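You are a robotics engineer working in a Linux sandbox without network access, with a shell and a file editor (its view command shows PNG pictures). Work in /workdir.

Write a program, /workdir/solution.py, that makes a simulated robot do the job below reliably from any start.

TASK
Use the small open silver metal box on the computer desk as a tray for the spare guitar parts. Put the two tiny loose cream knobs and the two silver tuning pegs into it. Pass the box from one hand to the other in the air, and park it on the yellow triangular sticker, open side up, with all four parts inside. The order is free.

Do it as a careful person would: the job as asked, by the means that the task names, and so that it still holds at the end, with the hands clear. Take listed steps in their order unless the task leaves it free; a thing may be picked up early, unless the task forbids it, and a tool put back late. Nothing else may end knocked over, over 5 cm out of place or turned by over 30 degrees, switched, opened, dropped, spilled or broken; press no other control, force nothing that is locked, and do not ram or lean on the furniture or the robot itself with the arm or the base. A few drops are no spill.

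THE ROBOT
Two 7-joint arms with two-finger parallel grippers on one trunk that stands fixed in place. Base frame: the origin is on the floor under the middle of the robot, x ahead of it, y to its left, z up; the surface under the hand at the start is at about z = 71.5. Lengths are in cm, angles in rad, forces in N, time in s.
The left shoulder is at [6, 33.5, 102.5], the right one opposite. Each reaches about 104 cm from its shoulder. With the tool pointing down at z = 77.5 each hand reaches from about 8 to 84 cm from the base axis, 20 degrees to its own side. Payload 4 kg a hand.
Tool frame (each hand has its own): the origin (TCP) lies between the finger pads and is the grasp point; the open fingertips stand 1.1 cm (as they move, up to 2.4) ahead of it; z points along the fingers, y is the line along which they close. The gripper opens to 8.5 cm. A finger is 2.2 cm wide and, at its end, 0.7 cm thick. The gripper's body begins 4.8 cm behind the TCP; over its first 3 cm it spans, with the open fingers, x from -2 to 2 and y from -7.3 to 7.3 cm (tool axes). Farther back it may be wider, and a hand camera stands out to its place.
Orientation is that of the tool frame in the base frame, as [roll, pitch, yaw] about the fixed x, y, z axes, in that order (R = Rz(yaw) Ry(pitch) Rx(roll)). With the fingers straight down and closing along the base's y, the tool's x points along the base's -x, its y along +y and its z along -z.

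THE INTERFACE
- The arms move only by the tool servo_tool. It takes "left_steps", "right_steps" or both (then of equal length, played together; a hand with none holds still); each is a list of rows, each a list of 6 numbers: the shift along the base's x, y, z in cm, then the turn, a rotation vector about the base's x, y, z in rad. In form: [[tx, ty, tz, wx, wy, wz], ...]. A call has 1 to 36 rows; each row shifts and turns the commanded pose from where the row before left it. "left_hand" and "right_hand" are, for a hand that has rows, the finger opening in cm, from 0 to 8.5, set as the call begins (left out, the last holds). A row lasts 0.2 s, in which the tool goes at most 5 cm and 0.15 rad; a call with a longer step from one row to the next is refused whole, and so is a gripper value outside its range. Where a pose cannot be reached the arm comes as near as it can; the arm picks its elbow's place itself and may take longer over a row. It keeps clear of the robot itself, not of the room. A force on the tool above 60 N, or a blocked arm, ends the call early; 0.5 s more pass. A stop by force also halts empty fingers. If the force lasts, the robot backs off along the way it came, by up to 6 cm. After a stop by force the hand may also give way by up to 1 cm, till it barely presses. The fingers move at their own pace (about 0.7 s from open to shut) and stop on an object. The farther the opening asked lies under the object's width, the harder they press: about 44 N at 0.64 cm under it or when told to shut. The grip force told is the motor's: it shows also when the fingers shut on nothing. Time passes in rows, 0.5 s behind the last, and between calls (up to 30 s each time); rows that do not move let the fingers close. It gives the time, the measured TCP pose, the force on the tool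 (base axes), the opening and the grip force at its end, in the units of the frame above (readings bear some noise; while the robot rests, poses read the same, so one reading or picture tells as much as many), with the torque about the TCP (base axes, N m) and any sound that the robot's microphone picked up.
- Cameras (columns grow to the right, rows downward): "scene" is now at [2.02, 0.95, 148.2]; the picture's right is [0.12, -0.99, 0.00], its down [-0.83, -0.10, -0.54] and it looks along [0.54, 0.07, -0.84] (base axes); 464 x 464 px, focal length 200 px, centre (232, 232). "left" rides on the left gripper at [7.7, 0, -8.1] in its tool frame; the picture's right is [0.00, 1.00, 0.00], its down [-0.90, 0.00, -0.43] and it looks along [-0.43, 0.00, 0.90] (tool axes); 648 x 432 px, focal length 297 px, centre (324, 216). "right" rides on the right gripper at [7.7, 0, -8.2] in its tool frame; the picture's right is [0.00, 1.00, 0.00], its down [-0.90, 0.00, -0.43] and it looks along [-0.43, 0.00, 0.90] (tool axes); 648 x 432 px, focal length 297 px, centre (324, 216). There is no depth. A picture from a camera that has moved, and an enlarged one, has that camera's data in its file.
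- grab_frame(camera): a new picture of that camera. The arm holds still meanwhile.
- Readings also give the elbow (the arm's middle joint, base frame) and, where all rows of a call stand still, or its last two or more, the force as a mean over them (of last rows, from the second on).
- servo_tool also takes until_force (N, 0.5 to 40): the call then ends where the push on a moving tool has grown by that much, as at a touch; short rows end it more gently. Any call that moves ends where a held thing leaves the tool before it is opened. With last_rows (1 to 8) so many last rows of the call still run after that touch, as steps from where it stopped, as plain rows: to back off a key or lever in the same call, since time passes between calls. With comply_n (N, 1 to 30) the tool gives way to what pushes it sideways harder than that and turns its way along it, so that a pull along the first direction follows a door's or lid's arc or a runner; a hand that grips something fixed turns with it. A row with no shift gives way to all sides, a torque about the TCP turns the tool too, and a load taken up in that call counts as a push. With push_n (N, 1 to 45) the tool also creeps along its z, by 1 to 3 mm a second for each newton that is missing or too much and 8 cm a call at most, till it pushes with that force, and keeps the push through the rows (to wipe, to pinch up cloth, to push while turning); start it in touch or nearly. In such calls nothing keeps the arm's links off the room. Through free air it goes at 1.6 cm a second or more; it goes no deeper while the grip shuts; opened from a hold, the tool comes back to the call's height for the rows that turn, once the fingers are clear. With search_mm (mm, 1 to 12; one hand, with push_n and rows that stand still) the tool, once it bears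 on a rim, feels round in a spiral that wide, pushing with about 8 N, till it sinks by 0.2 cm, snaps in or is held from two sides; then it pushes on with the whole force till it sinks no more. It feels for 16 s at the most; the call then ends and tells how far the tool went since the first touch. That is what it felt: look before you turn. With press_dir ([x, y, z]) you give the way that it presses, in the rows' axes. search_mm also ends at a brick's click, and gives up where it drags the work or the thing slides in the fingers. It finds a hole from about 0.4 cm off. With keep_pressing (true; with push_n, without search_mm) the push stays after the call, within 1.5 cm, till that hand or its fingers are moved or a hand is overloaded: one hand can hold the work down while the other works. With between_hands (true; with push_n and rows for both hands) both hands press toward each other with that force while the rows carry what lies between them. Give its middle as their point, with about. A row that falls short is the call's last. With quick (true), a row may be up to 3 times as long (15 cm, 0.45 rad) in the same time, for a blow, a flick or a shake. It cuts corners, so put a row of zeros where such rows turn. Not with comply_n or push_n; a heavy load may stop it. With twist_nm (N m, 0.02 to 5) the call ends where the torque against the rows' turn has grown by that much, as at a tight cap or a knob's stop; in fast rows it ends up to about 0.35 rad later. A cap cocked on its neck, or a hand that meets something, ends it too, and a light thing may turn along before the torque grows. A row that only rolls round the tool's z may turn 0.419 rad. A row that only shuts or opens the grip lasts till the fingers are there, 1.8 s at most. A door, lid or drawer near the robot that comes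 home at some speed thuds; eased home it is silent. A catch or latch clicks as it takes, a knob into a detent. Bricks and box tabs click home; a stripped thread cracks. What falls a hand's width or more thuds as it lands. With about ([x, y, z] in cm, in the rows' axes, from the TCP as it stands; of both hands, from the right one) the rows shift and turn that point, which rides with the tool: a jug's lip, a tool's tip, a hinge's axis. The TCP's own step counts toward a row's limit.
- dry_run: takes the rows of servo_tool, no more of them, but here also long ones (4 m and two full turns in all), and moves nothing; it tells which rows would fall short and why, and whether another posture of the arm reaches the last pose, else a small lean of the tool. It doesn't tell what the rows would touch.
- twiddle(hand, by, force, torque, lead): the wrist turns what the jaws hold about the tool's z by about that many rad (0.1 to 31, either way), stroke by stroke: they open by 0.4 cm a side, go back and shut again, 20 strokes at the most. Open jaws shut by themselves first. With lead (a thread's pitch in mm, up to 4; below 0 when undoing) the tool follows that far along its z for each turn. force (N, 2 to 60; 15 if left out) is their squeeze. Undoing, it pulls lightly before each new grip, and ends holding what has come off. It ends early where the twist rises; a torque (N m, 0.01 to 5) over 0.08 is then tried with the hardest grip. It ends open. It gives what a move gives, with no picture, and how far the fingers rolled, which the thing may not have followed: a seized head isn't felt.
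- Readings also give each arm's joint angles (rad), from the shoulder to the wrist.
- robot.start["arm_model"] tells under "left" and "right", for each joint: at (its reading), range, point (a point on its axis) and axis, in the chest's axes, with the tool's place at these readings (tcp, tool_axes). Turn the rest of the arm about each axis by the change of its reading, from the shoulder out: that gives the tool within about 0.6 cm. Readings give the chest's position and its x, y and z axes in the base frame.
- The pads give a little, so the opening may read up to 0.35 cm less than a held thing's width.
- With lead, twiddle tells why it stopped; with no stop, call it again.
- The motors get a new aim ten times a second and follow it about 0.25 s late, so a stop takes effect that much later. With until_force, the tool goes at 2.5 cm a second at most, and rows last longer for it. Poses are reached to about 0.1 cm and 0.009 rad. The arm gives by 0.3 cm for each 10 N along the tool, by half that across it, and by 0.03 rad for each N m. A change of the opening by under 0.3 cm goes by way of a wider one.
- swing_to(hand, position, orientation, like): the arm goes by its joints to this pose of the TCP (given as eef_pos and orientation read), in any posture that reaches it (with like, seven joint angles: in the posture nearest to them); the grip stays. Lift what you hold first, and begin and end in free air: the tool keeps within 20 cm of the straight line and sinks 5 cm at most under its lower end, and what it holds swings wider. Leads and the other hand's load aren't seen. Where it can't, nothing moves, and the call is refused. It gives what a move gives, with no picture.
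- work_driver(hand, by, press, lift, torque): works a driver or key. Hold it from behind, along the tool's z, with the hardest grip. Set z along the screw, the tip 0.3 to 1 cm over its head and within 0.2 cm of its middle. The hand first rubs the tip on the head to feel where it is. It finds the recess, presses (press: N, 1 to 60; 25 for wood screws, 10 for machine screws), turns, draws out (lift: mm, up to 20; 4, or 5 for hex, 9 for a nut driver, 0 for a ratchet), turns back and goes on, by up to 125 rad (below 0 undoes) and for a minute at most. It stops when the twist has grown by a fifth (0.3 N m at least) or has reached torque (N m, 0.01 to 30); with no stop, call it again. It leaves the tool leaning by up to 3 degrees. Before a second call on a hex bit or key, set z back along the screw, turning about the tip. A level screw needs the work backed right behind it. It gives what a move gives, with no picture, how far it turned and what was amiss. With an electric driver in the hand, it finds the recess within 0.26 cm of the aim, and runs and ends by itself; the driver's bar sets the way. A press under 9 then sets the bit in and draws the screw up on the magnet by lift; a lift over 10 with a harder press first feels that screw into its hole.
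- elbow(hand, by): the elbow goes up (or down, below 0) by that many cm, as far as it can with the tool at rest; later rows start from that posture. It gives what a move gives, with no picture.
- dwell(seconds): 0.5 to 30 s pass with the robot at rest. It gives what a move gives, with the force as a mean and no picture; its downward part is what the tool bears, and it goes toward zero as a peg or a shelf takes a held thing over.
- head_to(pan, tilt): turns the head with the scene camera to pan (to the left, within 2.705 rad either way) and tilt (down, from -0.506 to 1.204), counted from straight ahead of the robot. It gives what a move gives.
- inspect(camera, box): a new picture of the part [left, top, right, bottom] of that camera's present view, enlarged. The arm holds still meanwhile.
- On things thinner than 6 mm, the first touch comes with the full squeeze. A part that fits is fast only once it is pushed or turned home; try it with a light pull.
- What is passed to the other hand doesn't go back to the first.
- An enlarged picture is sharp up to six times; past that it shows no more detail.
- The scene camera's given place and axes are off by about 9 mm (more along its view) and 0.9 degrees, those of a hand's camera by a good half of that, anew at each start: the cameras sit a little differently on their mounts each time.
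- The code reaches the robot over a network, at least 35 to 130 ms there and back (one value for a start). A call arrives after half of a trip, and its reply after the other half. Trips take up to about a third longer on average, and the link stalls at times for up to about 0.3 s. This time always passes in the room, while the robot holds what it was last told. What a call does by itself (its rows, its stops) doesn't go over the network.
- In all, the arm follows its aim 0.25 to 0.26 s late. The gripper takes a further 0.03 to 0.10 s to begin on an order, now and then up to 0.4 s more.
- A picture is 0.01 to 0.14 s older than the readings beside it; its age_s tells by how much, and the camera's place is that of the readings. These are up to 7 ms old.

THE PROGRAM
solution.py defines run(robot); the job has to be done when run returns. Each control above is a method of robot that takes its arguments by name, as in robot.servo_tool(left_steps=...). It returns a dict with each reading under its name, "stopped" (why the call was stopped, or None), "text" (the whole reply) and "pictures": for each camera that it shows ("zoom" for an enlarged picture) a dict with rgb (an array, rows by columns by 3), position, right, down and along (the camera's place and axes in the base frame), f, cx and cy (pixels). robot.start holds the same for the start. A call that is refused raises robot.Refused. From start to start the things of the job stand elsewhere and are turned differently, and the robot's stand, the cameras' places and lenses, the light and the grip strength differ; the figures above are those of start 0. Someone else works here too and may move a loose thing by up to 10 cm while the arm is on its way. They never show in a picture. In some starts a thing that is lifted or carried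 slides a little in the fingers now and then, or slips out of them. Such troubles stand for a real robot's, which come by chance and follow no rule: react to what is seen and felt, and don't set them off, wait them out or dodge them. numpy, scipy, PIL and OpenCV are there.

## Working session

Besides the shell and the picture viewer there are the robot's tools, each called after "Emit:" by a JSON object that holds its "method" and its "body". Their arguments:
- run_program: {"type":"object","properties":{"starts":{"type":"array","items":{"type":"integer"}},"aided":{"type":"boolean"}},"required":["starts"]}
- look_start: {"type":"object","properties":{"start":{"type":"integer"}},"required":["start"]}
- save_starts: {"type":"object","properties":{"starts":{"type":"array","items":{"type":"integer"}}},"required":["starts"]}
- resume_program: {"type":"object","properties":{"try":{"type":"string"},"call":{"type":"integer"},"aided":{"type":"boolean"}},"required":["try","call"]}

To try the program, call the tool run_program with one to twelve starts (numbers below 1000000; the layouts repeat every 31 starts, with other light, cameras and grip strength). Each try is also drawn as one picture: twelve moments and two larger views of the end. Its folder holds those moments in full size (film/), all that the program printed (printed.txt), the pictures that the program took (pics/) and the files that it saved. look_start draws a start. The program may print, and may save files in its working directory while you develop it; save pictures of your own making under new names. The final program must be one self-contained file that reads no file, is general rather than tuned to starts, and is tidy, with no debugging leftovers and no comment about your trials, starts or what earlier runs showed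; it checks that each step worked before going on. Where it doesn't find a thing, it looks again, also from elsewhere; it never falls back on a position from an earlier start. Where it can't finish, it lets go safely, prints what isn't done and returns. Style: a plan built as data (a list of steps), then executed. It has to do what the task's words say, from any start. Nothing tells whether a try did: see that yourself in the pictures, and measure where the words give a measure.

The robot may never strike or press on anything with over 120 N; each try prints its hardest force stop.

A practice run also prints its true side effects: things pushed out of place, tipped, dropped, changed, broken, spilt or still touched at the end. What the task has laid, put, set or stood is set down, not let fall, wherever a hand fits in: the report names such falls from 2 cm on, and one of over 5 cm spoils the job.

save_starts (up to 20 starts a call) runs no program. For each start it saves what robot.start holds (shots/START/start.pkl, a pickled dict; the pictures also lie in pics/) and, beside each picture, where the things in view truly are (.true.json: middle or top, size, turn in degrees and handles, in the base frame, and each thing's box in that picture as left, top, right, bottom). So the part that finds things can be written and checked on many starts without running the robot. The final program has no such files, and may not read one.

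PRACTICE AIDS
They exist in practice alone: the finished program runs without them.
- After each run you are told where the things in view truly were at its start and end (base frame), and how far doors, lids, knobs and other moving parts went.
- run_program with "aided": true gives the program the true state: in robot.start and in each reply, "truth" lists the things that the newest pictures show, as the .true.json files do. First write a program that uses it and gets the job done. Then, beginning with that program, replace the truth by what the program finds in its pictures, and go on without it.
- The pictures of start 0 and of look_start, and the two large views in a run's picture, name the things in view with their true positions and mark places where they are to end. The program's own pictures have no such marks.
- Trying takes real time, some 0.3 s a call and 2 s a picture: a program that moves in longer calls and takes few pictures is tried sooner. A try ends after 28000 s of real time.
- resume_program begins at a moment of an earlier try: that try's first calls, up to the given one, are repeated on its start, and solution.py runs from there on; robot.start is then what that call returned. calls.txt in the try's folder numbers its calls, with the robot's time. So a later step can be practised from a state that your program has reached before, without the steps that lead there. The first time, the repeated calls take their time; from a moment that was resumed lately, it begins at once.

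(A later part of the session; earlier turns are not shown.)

View /workdir/runs/005_start0/film.png

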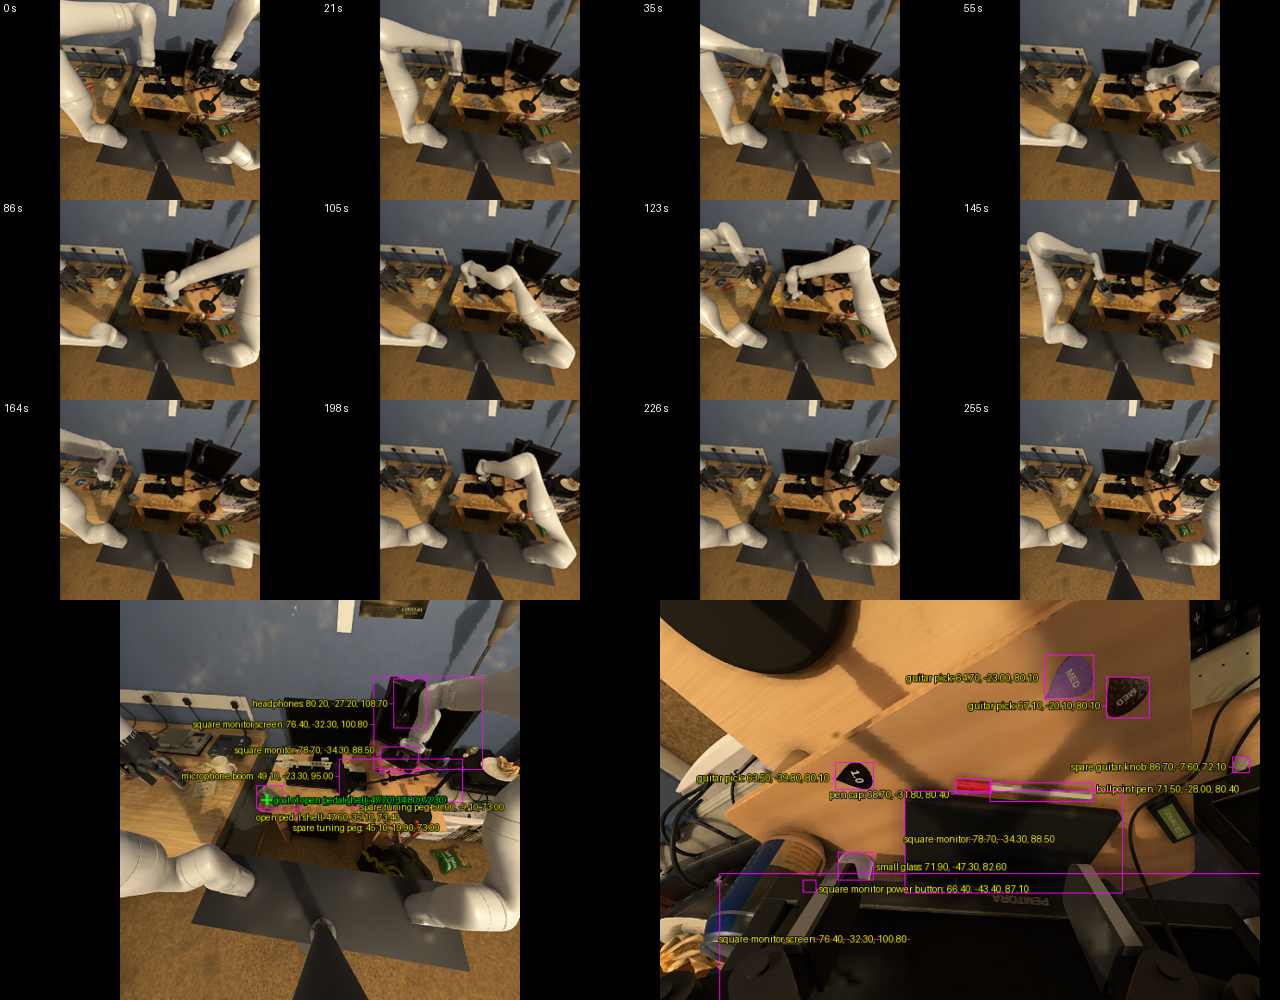

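```bash
cd /workdir; ls; ls src dev runs; wc -l src/* dev/*.py; cat src/10_head.py src/20_world.py
```

```text
__pycache__
dev
pics
runs
shots
solution.py
src
start0
tabulate.py
dev:
aided_eyes.py
cal0.pkl
e1.py
e2.py
kin0.py
lib.py
lib0.py
mk_aided.sh
mont.py
t1.py
t2.py
t3.py
t4.py
t5.py
t6.py
t7.py
t8.py
t9.py
trace.py

runs:
003_start0
004_start0
005_start0

src:
10_head.py
20_world.py
40_grasps.py
50_body.py
60_planner.py
65_look.py
80_job.py
   89 src/10_head.py
  365 src/20_world.py
   71 src/40_grasps.py
  184 src/50_body.py
  223 src/60_planner.py
   31 src/65_look.py
  164 src/80_job.py
   68 dev/aided_eyes.py
   26 dev/e1.py
   46 dev/e2.py
   26 dev/kin0.py
   61 dev/lib.py
   35 dev/lib0.py
   10 dev/mont.py
    9 dev/t1.py
   23 dev/t2.py
   63 dev/t3.py
   15 dev/t4.py
   29 dev/t5.py
   12 dev/t6.py
    5 dev/t7.py
   15 dev/t8.py
   30 dev/t9.py
   17 dev/trace.py
 1617 total
"""Pass the metal box from hand to hand, park it on the sticker and fill it with the guitar parts.

Lengths are in cm. Poses are 4 x 4 matrices in the base frame. The desk frame has its origin on the
front left corner of the desk top, with x away from the robot and z up.
"""
import itertools
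from dataclasses import dataclass, field

import cv2
import numpy as np
from scipy import ndimage
from scipy.optimize import least_squares, minimize
from scipy.spatial.transform import Rotation

HANDS = ("left", "right")
OTHER = {"left": "right", "right": "left"}
UP = np.array([0.0, 0.0, 1.0])


class Trouble(Exception):
    """A step did not work; it may be tried again."""


class Slipped(Trouble):
    """The held thing has left the fingers."""


# ---------------------------------------------------------------- poses

def pose(position=(0, 0, 0), axes=None):
    matrix = np.eye(4)
    matrix[:3, 3] = position
    if axes is not None:
        matrix[:3, :3] = axes
    return matrix


def about_z(degrees):
    return Rotation.from_euler("z", degrees, degrees=True).as_matrix()


def aim(azimuth, tilt, flipped=False):
    """Tool axes with the fingers leaning `tilt` degrees towards `azimuth` and closing level.

    The hand camera is on the lower side, or on the upper side when flipped.
    """
    a, t = np.radians([azimuth, tilt])
    z = np.array([np.sin(t) * np.cos(a), np.sin(t) * np.sin(a), -np.cos(t)])
    y = np.array([-np.sin(a), np.cos(a), 0.0]) * (-1 if flipped else 1)
    return np.column_stack([np.cross(y, z), y, z])


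def carry(frames, points):
    """Points given in a frame (or in each of several frames), in the outer frame."""
    points = np.asarray(points, float)
    if frames.ndim == 2:
        return points @ frames[:3, :3].T + frames[:3, 3]
    return points @ frames[:, :3, :3].transpose(0, 2, 1) + frames[:, None, :3, 3]


def shifted(frames, shift):
    moved = np.array(frames, float)
    moved[..., :3, 3] += shift
    return moved


def backed(frames, distance):
    """Tool poses drawn back along their fingers."""
    return shifted(frames, -distance * frames[..., :3, 2])


def gap(a, b):
    """The shift and the turn (a rotation vector) from pose a to pose b."""
    return b[:3, 3] - a[:3, 3], Rotation.from_matrix(b[:3, :3] @ a[:3, :3].T).as_rotvec()


def unit(vectors):
    return vectors / np.maximum(np.linalg.norm(vectors, axis=-1, keepdims=True), 1e-9)


def heading(vector):
    return np.degrees(np.arctan2(vector[1], vector[0]))


def lean(frame):
    """How far a frame's z is from upright, in degrees."""
    return np.degrees(np.arccos(np.clip(frame[2, 2], -1, 1)))


# ---------------------------------------------------------------- shapes

@dataclass
class Solid:
    """A box, or an upright cylinder, swollen by `pad`."""
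    frame: np.ndarray
    half: tuple
    pad: float = 0.0
    round: bool = False

    def within(self, frame):
        return Solid(frame @ self.frame, self.half, self.pad, self.round)


def block(xs, ys, zs):
    spans = np.array([xs, ys, zs], float)
    return Solid(pose(spans.mean(1)), tuple(np.diff(spans)[:, 0] / 2))


def drum(x, y, zs, radius):
    return Solid(pose((x, y, np.mean(zs))), (radius, radius, (zs[1] - zs[0]) / 2), round=True)


def rod(a, b, radius):
    a, b = np.array(a, float), np.array(b, float)
    axes = Rotation.align_vectors([b - a], [UP])[0].as_matrix()
    return Solid(pose((a + b) / 2, axes), (0, 0, np.linalg.norm(b - a) / 2), radius)


class Obstacles:
    """Signed distances to a set of solids."""

    def __init__(self, solids):
        self.solids = list(solids)
        inverse = np.linalg.inv([s.frame for s in self.solids]).astype(np.float32)
        self.axes = inverse[:, :3, :3].transpose(1, 0, 2)
        self.origin = inverse[:, :3, 3].T[:, :, None]
        self.half = np.float32([s.half for s in self.solids]).T[:, :, None]
        self.pad = np.float32([s.pad for s in self.solids])[:, None]
        self.round = np.array([s.round for s in self.solids])

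    def distance(self, points):
        flat = np.asarray(points, np.float32).reshape(-1, 3)
        nearest = np.empty(len(flat), np.float32)
        for i in range(0, len(flat), 2000):
            local = np.abs(self.axes @ flat[i:i + 2000].T + self.origin)
            local[0, self.round] = np.hypot(local[0, self.round], local[1, self.round])
            local -= self.half
            local[1, self.round] = -1e3
            outside = np.sqrt((np.maximum(local, 0) ** 2).sum(0))
            nearest[i:i + 2000] = (outside + np.minimum(local.max(0), 0) - self.pad).min(0)
        return nearest.reshape(np.shape(points)[:-1])

    def clearance(self, frames, balls):
        """The least gap of balls (rows of x, y, z, radius) that ride on each of the frames."""
        return (self.distance(carry(frames, balls[:, :3])) - balls[:, 3]).min(-1)


# The furniture, in the desk frame. The monitor frame lies under the front of the square screen.
DESK_DEPTH, DESK_WIDTH = 50.0, 94.0
RISER_TOP, FOOT_TOP = 8.5, 9.9
STAND_FOOT = (8.0, -79.7, 8.0)
MONITOR = pose((26.4, -83.4, 0), about_z(-36))
KEYBOARD = pose((18.2, -33.3, 0), about_z(1.8))
DESK_TOP = block((0, DESK_DEPTH), (-DESK_WIDTH, 0), (-30, 0))
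RISER = block((20.5, 52), (-93.5, -56.3), (6.5, RISER_TOP))
MONITOR_FOOT = block((-4.3, 12), (5.8, 23.8), (RISER_TOP, FOOT_TOP)).within(MONITOR)
FURNITURE = [
    DESK_TOP, RISER, MONITOR_FOOT,
    block((-0.5, 21), (-23, 23), (0, 3.0)).within(KEYBOARD),
    drum(22.5, -58.5, (0, 7), 1.6),                                     # riser leg
    drum(26, -66, (0, 4), 3),                                           # what lies under the riser
    block((-5.5, -4.3), (8.5, 21), (RISER_TOP, 9.3)).within(MONITOR),   # pen
    block((-0.2, 5), (-3, 33.3), (14.7, 45.2)).within(MONITOR),         # square screen
    block((3, 7), (10, 20), (FOOT_TOP, 15)).within(MONITOR),            # its neck
    block((-6, 8), (18, 26), (27.5, 46.5)).within(MONITOR),             # headphones
    block((37.5, 44), (-54.5, -12), (0, 32.5)),                         # wide screen
    drum(27.2, -90.5, (RISER_TOP, 19), 3.2),                            # can
    drum(33, -87.5, (RISER_TOP, 15), 2.8),                              # cup
    drum(*STAND_FOOT[:2], (0, 1.3), STAND_FOOT[2]),
    block((-3, 3.5), (-80, -77.5), (-6, 4)),                            # clamp
    rod((8, -79.7, 0), (8, -79.7, 32), 1.7),                            # stand
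    rod((6.5, -79.7, 32.4), (9.5, -79.7, 32.4), 2.6),                   # hinge
    rod((9, -79.7, 32.4), (9, -47.8, 16.5), 1.3),                       # boom
    rod((9, -60.5, 23), (12, -59.7, 23.5), 1.2),                        # its thumb screw
    rod((9, -47.5, 16.5), (8.4, -45.5, 11), 1.0),                       # microphone clip
    rod((8.2, -42.6, 11.4), (8.2, -38.2, 27.9), 2.8),                   # microphone
    rod((8.3, -43.5, 9), (8.3, -46.5, 5.3), 0.4),                       # loop hanging from it
    block((-120, 70), (9, 90), (-70, 7)),                               # bench on the left
    block((8, 70), (15, 90), (7, 19)),                                  # things on it
    block((3, 70), (-160, -96), (-70, 24)),                             # stack on the right
    block((53, 70), (-160, 90), (-70, 150)),                            # wall
]
TRUNK = [
    block((-14, 18.5), (-44, 44), (80, 89.6)),
    rod((-2, 0, 0), (-2, 0, 140), 5),
    rod((0, 0, 146), (0, 0, 152), 9),
    rod((6, 33, 90), (6, 33, 101), 5),
    rod((6, -33, 90), (6, -33, 101), 5),
]

# The things of the job. Each frame lies under the thing's middle, with x along its length.
BOX_LENGTH, BOX_WIDTH, BOX_HEIGHT, WALL = 12.0, 6.6, 3.6, 0.25
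BOX_WALLS = [block((-BOX_LENGTH / 2, BOX_LENGTH / 2), sorted((s * BOX_WIDTH / 2, s * (BOX_WIDTH / 2 - WALL))),
                   (0, BOX_HEIGHT)) for s in (-1, 1)]
BOX_WALLS += [block(sorted((s * BOX_LENGTH / 2, s * (BOX_LENGTH / 2 - WALL))), (-BOX_WIDTH / 2, BOX_WIDTH / 2),
                    (0, BOX_HEIGHT)) for s in (-1, 1)]
SHAPES = {
    "box": BOX_WALLS + [block((-BOX_LENGTH / 2, BOX_LENGTH / 2), (-BOX_WIDTH / 2, BOX_WIDTH / 2), (0, WALL))],
    "knob": [drum(0, 0, (0, 0.4), 0.75), drum(0, 0, (0.4, 1.8), 0.55)],
    "peg": [block((-2.15, 0.05), (-0.85, 0.85), (0, 1.1)), block((0, 1.1), (-0.3, 0.3), (0.3, 0.9)),
            block((1.05, 2.15), (-0.9, 0.9), (0, 1.2)), drum(-1.05, 0, (1.1, 3.0), 0.3)],
}


def outline_points(solid):
    """The corners of a block, or points round both ends of a drum."""
    if solid.round:
        ring = np.radians(np.arange(0, 360, 30))
        signs = [(np.cos(a), np.sin(a), s) for a in ring for s in (-1, 1)]
    else:
        signs = list(itertools.product((-1, 1), repeat=3))
    return carry(solid.frame, np.array(signs) * solid.half)


@dataclass(eq=False)
class Thing:
    kind: str
    frame: np.ndarray

    @property
    def place(self):
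        return self.frame[:3, 3]

    def solids(self):
        return [s.within(self.frame) for s in SHAPES[self.kind]]

    def balls(self):
        """Points on the thing's surface as balls without a radius, in its own frame."""
        if self.kind == "box":
            steps = np.linspace(-1, 1, 5)
            points = np.array([(x, y, z) for x in steps for y in steps[::2] for z in (0, 1)], float)
            points *= (BOX_LENGTH / 2, BOX_WIDTH / 2, BOX_HEIGHT)
        else:
            points = np.vstack([outline_points(s)[::3 if s.round else 1] for s in SHAPES[self.kind]])
        return np.column_stack([points, np.zeros(len(points))])


# ---------------------------------------------------------------- the hand and the arm

PAD_HALF, PAD_THICK = 1.1, 0.65
HAND_BODY = np.array([
    (0, 0, -27, 5.8), (0, 0, -23, 5.2), (0, 0, -19, 4.7), (0, 0, -16, 4.5), (0, 0, -13.5, 4.4), (0, 0, -11.3, 4.2),
    (0, 1.8, -7.4, 2.7), (0, -1.8, -7.4, 2.7), (-4.1, 0, -9.7, 2.4), (-4.1, 0, -11.6, 2.4),
    (8.3, 0.6, -10.1, 2.2), (8.3, -0.6, -10.1, 2.2), (5.5, 0, -11.5, 1.3),
    (5.8, 2.7, -15.5, 3.1), (5.8, 0, -15.5, 3.1), (5.8, -2.7, -15.5, 3.1)])


def tip_reach(opening):
    """How far the fingertips stand ahead of the TCP."""
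    return np.interp(opening, (0, 1.5, 3.5, 5, 6.6, 7.6, 8.5), (2.4, 2.4, 2.3, 2.1, 1.75, 1.45, 1.1))


def finger_balls(opening, fine=True):
    """Both fingers with their links, as balls in the tool frame."""
    tip, inner = tip_reach(opening), opening / 2
    across = np.linspace(-PAD_HALF, PAD_HALF, 5 if fine else 2)
    balls = [(x, inner + y, tip - back, 0) for x in across
             for y, backs in ((0, (0, 0.6, 1.2, 1.9, 2.7)), (PAD_THICK, (0,)), (2 * PAD_THICK, (0.7, 1.3, 2, 2.7, 3.4)))
             for back in (backs if fine else backs[:1])]
    knuckle = np.array([inner + 2.45, tip - 4.9])
    elbow = np.array([np.interp(opening, (0, 3.5, 8.5), (5.6, 6.0, 6.3)), np.interp(opening, (0, 8.5), (-7, -9))])
    for x in (-0.9, 0, 0.9):
        balls += [(x, *(knuckle + share * (elbow - knuckle)), 0.85) for share in (0, 0.25, 0.5, 0.75, 1)]
        balls += [(1.45 * x, inner + 0.8, tip - 4.5, 0.75), (1.45 * x, inner / 2 + 1.0, tip / 2 - 6.3, 0.8)]
    balls = np.array(balls)
    return np.vstack([balls, balls * (1, -1, 1, 1)])


def hand_balls(opening, fine=True):
    return np.vstack([HAND_BODY, finger_balls(opening, fine)])


class Arm:
    """Kinematics of one arm, from the model that the robot tells."""
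    LINKS = ((1, 3, np.linspace(0.45, 0.85, 3), 6.5), (3, 5, np.zeros(1), 8.0),
             (3, 5, np.linspace(0.2, 0.8, 4), 5.8), (3, 5, np.ones(1), 6.5))

    def __init__(self, start, hand):
        model = start["arm_model"][hand]
        chest = pose(start["chest position"], np.array(start["chest axes"]).T)
        self.rest = np.array(model["at"])
        self.low, self.high = np.array(model["range"]).T
        self.points = carry(chest, model["point"])
        self.axes = unit(np.array(model["axis"]) @ chest[:3, :3].T)
        self.tool = chest @ pose(model["tcp"], Rotation.from_matrix(np.array(model["tool_axes"]).T).as_matrix())
        self.cross = np.array([np.cross(np.eye(3), axis) for axis in self.axes])
        tool, points, axes = (v[0] for v in self.forward(np.zeros(7)))
        self.shoulder, self.straight = points[1], tool[:3, :3]
        self.upper, self.lower = points[3, 2] - points[1, 2], points[5, 2] - points[3, 2]
        self.wrist = tool[2, 3] - points[5, 2]
        self.signs = np.sign(axes.sum(1))

    def forward(self, joints):
        """Tool poses, and a point and the direction of each joint axis, for rows of joint angles."""
        turn = (np.atleast_2d(joints) - self.rest)[:, :, None, None]
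        spins = np.eye(3) + np.sin(turn) * self.cross + (1 - np.cos(turn)) * (self.cross @ self.cross)
        link = np.tile(np.eye(4), (len(turn), 1, 1))
        points, axes = np.empty((2, len(turn), 7, 3))
        for j in range(7):
            points[:, j] = link[:, :3, :3] @ self.points[j] + link[:, :3, 3]
            axes[:, j] = link[:, :3, :3] @ self.axes[j]
            link[:, :3, :3] = link[:, :3, :3] @ spins[:, j]
            link[:, :3, 3] = points[:, j] - link[:, :3, :3] @ self.points[j]
        return link @ self.tool, points, axes

    def follow(self, joints, targets, rounds=6):
        """The joint angles nearest to the given ones that reach the targets, and whether they do."""
        joints = np.array(np.atleast_2d(joints), float)
        for _ in range(rounds):
            tools, points, axes = self.forward(joints)
            turn = Rotation.from_matrix(targets[..., :3, :3] @ tools[:, :3, :3].transpose(0, 2, 1)).as_rotvec()
            error = np.hstack([(targets[..., :3, 3] - tools[:, :3, 3]) / 30, turn])
            rates = np.concatenate([np.cross(axes, tools[:, None, :3, 3] - points) / 30, axes], 2)
            step = rates @ np.linalg.solve(rates.transpose(0, 2, 1) @ rates + 2e-4 * np.eye(6), error[..., None])
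            joints += step[..., 0] * np.minimum(1, 0.3 / (np.abs(step).max(1) + 1e-9))
        return joints, np.linalg.norm(error, axis=1) < 2e-3

    def slack(self, joints):
        """How far the joints are from their ends, the elbow from being stretched."""
        low = self.low + (0, 0, 0, 0.15, 0, 0, 0)
        return np.minimum(joints - low, self.high - joints).min(-1)

    def reaches(self, targets):
        span = np.linalg.norm(targets[..., :3, 3] - self.wrist * targets[..., :3, 2] - self.shoulder, axis=-1)
        return (span > 27) & (span < self.upper + self.lower - 0.6)

    def postures(self, target):
        """Joint angles that reach a tool pose, for a range of elbow places and both ways of each wrist."""
        if not self.reaches(target):
            return np.empty((0, 7))
        line = target[:3, 3] - self.wrist * target[:3, 2] - self.shoulder
        span = np.linalg.norm(line)
        line = line / span
        along = (self.upper ** 2 - self.lower ** 2 + span ** 2) / (2 * span)
        side = unit(np.cross(line, UP))
        swivel = np.radians(np.arange(-100, 101, 12.5))[:, None]
        elbow = along * line + np.sqrt(self.upper ** 2 - along ** 2) * (
            np.cos(swivel) * np.cross(side, line) + np.sin(swivel) * side)
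        upper, lower = unit(elbow), unit(span * line - elbow)
        hinge = unit(np.cross(upper, lower))
        upper_axes, lower_axes = (np.stack([np.cross(hinge, v), hinge, v], 2) for v in (upper, lower))
        hand_axes = lower_axes.transpose(0, 2, 1) @ target[:3, :3] @ self.straight.T
        bend = np.arccos((upper * lower).sum(1))[:, None]
        joints = np.vstack([np.hstack([self.ball_joint(upper_axes, a), bend, self.ball_joint(hand_axes, b)])
                            for a in (1, -1) for b in (1, -1)]) * self.signs
        joints = joints[self.slack(joints) > -0.05]
        if not len(joints):
            return joints
        joints, reached = self.follow(joints, target)
        return joints[reached & (self.slack(joints) > 0.08)]

    @staticmethod
    def ball_joint(axes, way):
        """The turns about z, y and z that give these axes."""
        return np.column_stack([np.arctan2(way * axes[:, 1, 2], way * axes[:, 0, 2]),
                                way * np.arccos(np.clip(axes[:, 2, 2], -1, 1)),
                                np.arctan2(way * axes[:, 2, 1], -way * axes[:, 2, 0])])

    def link_balls(self, points):
        """Centres and radii of balls that cover the upper arm and the forearm."""
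        centres = [points[:, None, a] + shares[:, None] * (points[:, None, b] - points[:, None, a])
                   for a, b, shares, _ in self.LINKS]
        return np.concatenate(centres, 1), np.concatenate([np.full(len(s), r) for _, _, s, r in self.LINKS])

    def clearance(self, joints, balls, obstacles):
        tools, points, _ = self.forward(joints)
        centres, radii = self.link_balls(points)
        return np.minimum((obstacles.distance(centres) - radii).min(1), obstacles.clearance(tools, balls))

    def solids(self, joints, opening):
        """The arm and its hand as an obstacle to the other one."""
        (tool,), (points,), _ = self.forward(joints)
        return [rod(points[1], points[3], 6), rod(points[3], points[5], 5.5)] + hand_solids(tool, opening)


def hand_solids(tool, opening):
    tip, inner = tip_reach(opening), opening / 2
    parts = [rod((0, 0, -31), (0, 0, -24), 5.5), drum(0, 0, (-24, -10), 4.0),
             block((-2.1, 2.1), (-7.4, 7.4), (-10, -5.5)), block((-2, 2), (-inner - 4, inner + 4), (-5.5, tip - 4)),
             block((-5.6, 0), (-1.8, 1.8), (-12.6, -8.2)), block((0, 10), (-1.7, 1.7), (-12.5, -8.2)),
             block((0, 8), (-4.8, 4.8), (-18.2, -13))]
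    parts += [block((-PAD_HALF, PAD_HALF), sorted((s * inner, s * (inner + 2 * PAD_THICK))), (tip - 4, tip))
              for s in (-1, 1)]
    return [part.within(tool) for part in parts]


class PathFinder:
    """Finds a way through joint space along which `room` (of rows of joint angles) stays positive."""
    SWEEP = np.array([60, 70, 45, 50, 25, 33, 10.0])    # cm that the hand moves for a radian of each joint

    def __init__(self, arm, room, random):
        self.arm, self.room, self.random = arm, room, random

    def length(self, a, b):
        return np.linalg.norm((a - b) * self.SWEEP, axis=-1)

    def line(self, a, b, step=1.2):
        return np.linspace(a, b, int(self.length(a, b) / step) + 2)

    def free(self, a, b):
        line = self.line(a, b)
        return all(self.room(part).min() > 0 for part in (line[3::7], line) if len(part))

    def extend(self, tree, goal, limit):
        """Grows a tree of (joints, parent) towards a goal; tells whether it grew and whether it arrived."""
        near = int(np.argmin(self.length(np.array([node for node, _ in tree]), goal)))
        line = self.line(tree[near][0], goal)
        count = 1
        while count < min(len(line), limit):
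            blocked = self.room(line[count:count + 10]) <= 0
            count += int(np.argmax(blocked)) if blocked.any() else len(blocked)
            if blocked.any():
                break
        if count > 2 or count == len(line):
            tree.append((line[count - 1], near))
        return count > 2 or count == len(line), count == len(line)

    def search(self, start, goal, rounds=600):
        if self.free(start, goal):
            return [start, goal]
        trees = [[(start, None)], [(goal, None)]]
        for i in range(rounds):
            spread = self.random.choice((0.15, 0.3, 0.6)) * (1 + 2 * i / rounds)
            sample = start + self.random.uniform(-0.1, 1.1) * (goal - start) + self.random.normal(0, spread, 7)
            sample = np.clip(sample, self.arm.low + 0.1, self.arm.high - 0.1)
            mine, other = trees[i % 2], trees[1 - i % 2]
            if self.extend(mine, sample, 21)[0] and self.extend(other, mine[-1][0], np.inf)[1]:
                return self.shorten(self.branch(trees[0])[::-1] + self.branch(trees[1])[1:])
        return None

    @staticmethod
    def branch(tree):
        nodes, index = [], len(tree) - 1
        while index is not None:
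            node, index = tree[index]
            nodes.append(node)
        return nodes

    def shorten(self, path):
        for i in range(60):
            if len(path) > 2:
                a, b = sorted(self.random.choice(len(path) - 1, 2, replace=False))
                cut = [path[k] + self.random.uniform() * (path[k + 1] - path[k]) for k in (a, b)]
                if self.free(*cut):
                    path = path[:a + 1] + cut + path[b + 1:]
            if i % 20 == 19:
                kept = [0]
                while kept[-1] < len(path) - 1:
                    later = range(len(path) - 1, kept[-1] + 1, -1)
                    kept.append(next((k for k in later if self.free(path[kept[-1]], path[k])), kept[-1] + 1))
                path = [path[k] for k in kept]
        return path
```

```bash
cd /workdir; cat src/40_grasps.py src/50_body.py
```

```text
# ---------------------------------------------------------------- ways to hold things

@dataclass
class Grip:
    """Where the pads meet a thing, in its frame. Without an axis they close across its z from any side."""
    point: tuple
    axis: tuple
    width: float
    opening: float
    depth: float        # how far the pads' lowest corner goes below the point
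    cost: float = 0.0
    offsets: tuple = (0.0,)


GRIPS = {
    "knob": [Grip((0, 0, 1.2), None, 1.1, opening, 0.65, cost, (0, -0.3, 0.3, -0.55, 0.55))
             for opening, cost in ((3.0, 0), (2.2, 0.5))],
    "peg": [Grip((-1.1, 0, 0.75), (0, 1, 0), 1.7, 3.6, 0.5, 0.5),
            Grip((0, 0, 0.75), (1, 0, 0), 4.3, 6.0, 0.5, 1.5),
            Grip((-1.05, 0, 2.2), None, 0.6, 2.6, 0.8)],
    "box": [Grip((x, 0, 2.4), (0, 1, 0), BOX_WIDTH, 8.5, 1.3, 0.1 * abs(x)) for x in (-4.2, -3, 0, 3, 4.2)]
    + [Grip((s * (BOX_LENGTH - WALL) / 2, 0, 2.5), (1, 0, 0), WALL, 2.6, 1.1, 2.0) for s in (-1, 1)]
    + [Grip((x, s * (BOX_WIDTH - WALL) / 2, 2.5), (0, 1, 0), WALL, 2.6, 1.1, 2.5)
       for x in (-3, 0, 3) for s in (-1, 1)],
}
TILTS = (0, 10, 20, 28, 35, 42, 48, 54)


@dataclass
class Grasp:
    tool: np.ndarray
    grip: Grip
    cost: float


def tool_for(point, azimuth, tilt, flipped, width, depth, offset=0.0):
    """The tool pose that puts the middle of the pads' level chord on a point, `depth` over their lowest corner."""
    axes = aim(azimuth, tilt, flipped)
    t = np.radians(max(tilt, 0.01))
    ahead = about_z(azimuth)[:, 0]
    front = min(depth / np.tan(t), (2 * PAD_HALF - depth * np.sin(t)) / np.cos(t))
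    corner = point - depth * UP + (offset - (front - depth * np.tan(t)) / 2) * ahead
    tip = corner + PAD_HALF * (np.cos(t) * ahead + np.sin(t) * UP)
    return pose(tip - tip_reach(width) * axes[:, 2], axes)


def grasps_of(thing):
    """For each grip that suits the way the thing lies, its grasps from all sides."""
    axes = thing.frame[:3, :3]
    ground = carry(thing.frame, thing.balls()[:, :3])[:, 2].min()
    for grip in GRIPS[thing.kind]:
        if grip.axis is None and abs(axes[2, 2]) > 0.9:
            azimuths = np.arange(0, 360, 10)
        else:
            closing = unit(np.cross(UP, axes[:, 2])) if grip.axis is None else axes @ grip.axis
            if abs(closing[2]) > 0.35:
                continue
            azimuths = heading(closing) + np.array([-90, 90])
        point = carry(thing.frame, grip.point)
        depth = min(grip.depth, point[2] - ground - 0.25)
        yield grip, [Grasp(tool_for(point, azimuth, tilt, flipped, grip.width, depth, offset), grip,
                           grip.cost + (tilt / 40) ** 2 + 0.3 * flipped + 4 * offset ** 2 + abs(offset))
                     for azimuth, tilt, flipped, offset
                     in itertools.product(azimuths, TILTS, (False, True), grip.offsets)]


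def shortfall(clearance, wanted):
    """A cost that grows from 0 to 1 as a clearance shrinks from what is wanted to nothing."""
    return np.maximum(1 - clearance / wanted, 0) ** 2


# ---------------------------------------------------------------- moving

@dataclass
class Load:
    """A held thing: its frame and what was up as it lay, both in tool axes, and its width in the fingers."""
    thing: Thing
    frame: np.ndarray
    up: np.ndarray
    grip: Grip
    width: float

    @classmethod
    def taken(cls, thing, tool, grip):
        return cls(thing, np.linalg.inv(tool) @ thing.frame, tool[2, :3], grip, grip.width)

    def balls(self):
        balls = self.thing.balls()
        return np.column_stack([carry(self.frame, balls[:, :3]), balls[:, 3]])


@dataclass
class Routes:
    """The postures from which an arm can follow a chain of straight moves, and where each one ends."""
    first: np.ndarray
    last: np.ndarray
    cost: np.ndarray

    def __len__(self):
        return len(self.cost)

    def costs_from(self, joints):
        return self.cost + np.linalg.norm((self.first - np.asarray(joints)[..., None, :]) * JOINT_COST, axis=-1)

    def best(self, joints, then=None):
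        """The best first posture when coming from `joints`, with an eye on the routes that follow."""
        costs = self.costs_from(joints)
        if then is not None:
            costs = costs + 2 * then.costs_from(self.last).min(1)
        return self.first[np.argmin(costs)]


JOINT_COST = np.array([1, 1.2, 0.8, 1, 0.7, 0.8, 0.6])
REST = {"left": pose((24, 47, 112), aim(0, 0)), "right": pose((24, -47, 114), aim(0, 0))}


class Body:
    """The robot, what it holds, what it knows to stand around it, and its collision-free moves."""

    def __init__(self, robot):
        self.robot, self.state = robot, robot.start
        self.arms = {hand: Arm(robot.start, hand) for hand in HANDS}
        self.loads = dict.fromkeys(HANDS)
        self.desk = None
        self.things = []
        self.random = np.random.default_rng(0)

    def call(self, control, **arguments):
        try:
            reply = getattr(self.robot, control)(**arguments)
        except self.robot.Refused as refusal:
            raise Trouble(f"{control} was refused: {refusal}") from None
        if "left_eef_pos" in reply:
            self.state = reply
        return reply

    def tool(self, hand):
        axes = Rotation.from_euler("xyz", self.state[f"{hand}_orientation"]).as_matrix()
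        return pose(self.state[f"{hand}_eef_pos"], axes)

    def joints(self, hand):
        return np.array(self.state[f"{hand}_joint angles"])

    def opening(self, hand):
        return float(np.clip(self.state[f"{hand}_width"], 0, 8.5))

    # What is in the way.

    def furniture(self):
        return [solid.within(self.desk) for solid in FURNITURE]

    def loose(self, but=()):
        held = [load.thing for load in self.loads.values() if load]
        return [s for thing in self.things if thing not in but and thing not in held for s in thing.solids()]

    def other_arm(self, hand):
        other = OTHER[hand]
        solids = self.arms[other].solids(self.joints(other), self.opening(other))
        load = self.loads[other]
        return solids + (Thing(load.thing.kind, self.tool(other) @ load.frame).solids() if load else [])

    def obstacles(self, hand):
        return Obstacles(self.furniture() + TRUNK + self.loose() + self.other_arm(hand))

    def balls(self, hand):
        balls, load = hand_balls(self.opening(hand), fine=False), self.loads[hand]
        return np.vstack([balls, load.balls()]) if load else balls

    def routes(self, hand, poses, beside=()):
        """The postures from which straight moves through these poses keep the arm's links clear."""
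        arm = self.arms[hand]
        first = arm.postures(poses[0]) if arm.reaches(np.array(poses)).all() else np.empty((0, 7))
        if not len(first):
            return Routes(first, first, np.empty(0))
        obstacles = Obstacles(self.furniture() + TRUNK + list(beside))
        joints, good = first, np.ones(len(first), bool)
        slack, room = np.full((2, len(first)), np.inf)
        for target in poses:
            joints, reached = arm.follow(joints, target)
            tools, points, _ = arm.forward(joints)
            centres, radii = arm.link_balls(points)
            room = np.minimum(room, (obstacles.distance(centres) - radii).min(1))
            slack = np.minimum(slack, arm.slack(joints))
            good &= reached
        good &= (room > 0.7) & (slack > 0.08) & (obstacles.clearance(np.array(poses), HAND_BODY).min() > 0.2)
        cost = 3 * shortfall(room, 5) + 3 * shortfall(slack, 0.45) + (np.maximum(140 - points[:, 3, 2], 0) / 25) ** 2
        return Routes(first[good], joints[good], cost[good])

    # Moves.

    def check_loads(self, reply):
        for hand, load in self.loads.items():
            if load and self.opening(hand) < load.width - max(0.35 * load.width, 0.12):
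                self.loads[hand] = None
                raise Slipped(f"the {load.thing.kind} slipped out of the {hand} hand")

    def line(self, hand, target, step=1.5, touch=None):
        """A straight move. With `touch` (N) it ends at a contact and tells whether there was one."""
        shift, turn = gap(self.tool(hand), target)
        rows = int(min(max(np.linalg.norm(shift) / step, np.linalg.norm(turn) / 0.06) + 1, 36))
        guard = {"until_force": touch} if touch else {}
        reply = self.call("servo_tool", **{f"{hand}_steps": [(np.r_[shift, turn] / rows).tolist()] * rows}, **guard)
        self.check_loads(reply)
        if reply["stopped"] and touch:
            return True
        shift, turn = gap(self.tool(hand), target)
        if np.linalg.norm(shift) > 0.8 or np.linalg.norm(turn) > 0.08:
            raise Trouble(f"the {hand} hand fell short of its aim ({reply['stopped']})")
        return False

    def fingers(self, hand, opening):
        self.call("servo_tool", **{f"{hand}_steps": [[0.0] * 6] * 2, f"{hand}_hand": float(np.clip(opening, 0, 8.5))})

    def swing(self, hand, joints):
        (tool,), _, _ = self.arms[hand].forward(joints)
        reply = self.call("swing_to", hand=hand, position=tool[:3, 3].tolist(), like=joints.tolist(),
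                          orientation=Rotation.from_matrix(tool[:3, :3]).as_euler("xyz").tolist())
        self.check_loads(reply)
        if np.linalg.norm(gap(self.tool(hand), tool)[0]) > 1.5:
            raise Trouble(f"the {hand} arm did not arrive ({reply['stopped']})")

    def travel(self, hand, goal, margin=2.5):
        """Takes the arm to a posture round everything that is known."""
        arm, start = self.arms[hand], self.joints(hand)
        if np.abs(goal - start).max() < 0.01:
            return
        balls, obstacles = self.balls(hand), self.obstacles(hand)
        ends = np.array([start, goal])
        at_ends = arm.clearance(ends, balls, obstacles)

        def room(joints):
            near_ends = (0.8 * at_ends - 0.15 + 0.08 * finder.length(joints[:, None], ends)).min(1)
            return arm.clearance(joints, balls, obstacles) - np.minimum(margin, near_ends)

        finder = PathFinder(arm, room, self.random)
        path = finder.search(start, goal)
        if path is None:
            raise Trouble(f"no free way for the {hand} arm")
        for a, b in zip(path, path[1:]):
            for joints in self.legs(arm, a, b):
                self.swing(hand, joints)

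    def legs(self, arm, a, b):
        """Cuts a stretch of joint space into swings that neither bulge nor sag much."""
        track = arm.forward(np.linspace(a, b, 13))[0][:, :3, 3]
        bulge = np.linalg.norm(track - np.linspace(track[0], track[-1], 13), axis=1).max()
        if bulge < 10 and track[:, 2].min() > min(track[0, 2], track[-1, 2]) - 2 and np.abs(b - a).max() < 2:
            return [b]
        return self.legs(arm, a, (a + b) / 2) + self.legs(arm, (a + b) / 2, b)

    def rest(self, hand):
        if np.linalg.norm(gap(self.tool(hand), REST[hand])[0]) > 2:
            self.travel(hand, self.routes(hand, [REST[hand]]).best(self.joints(hand)))
```

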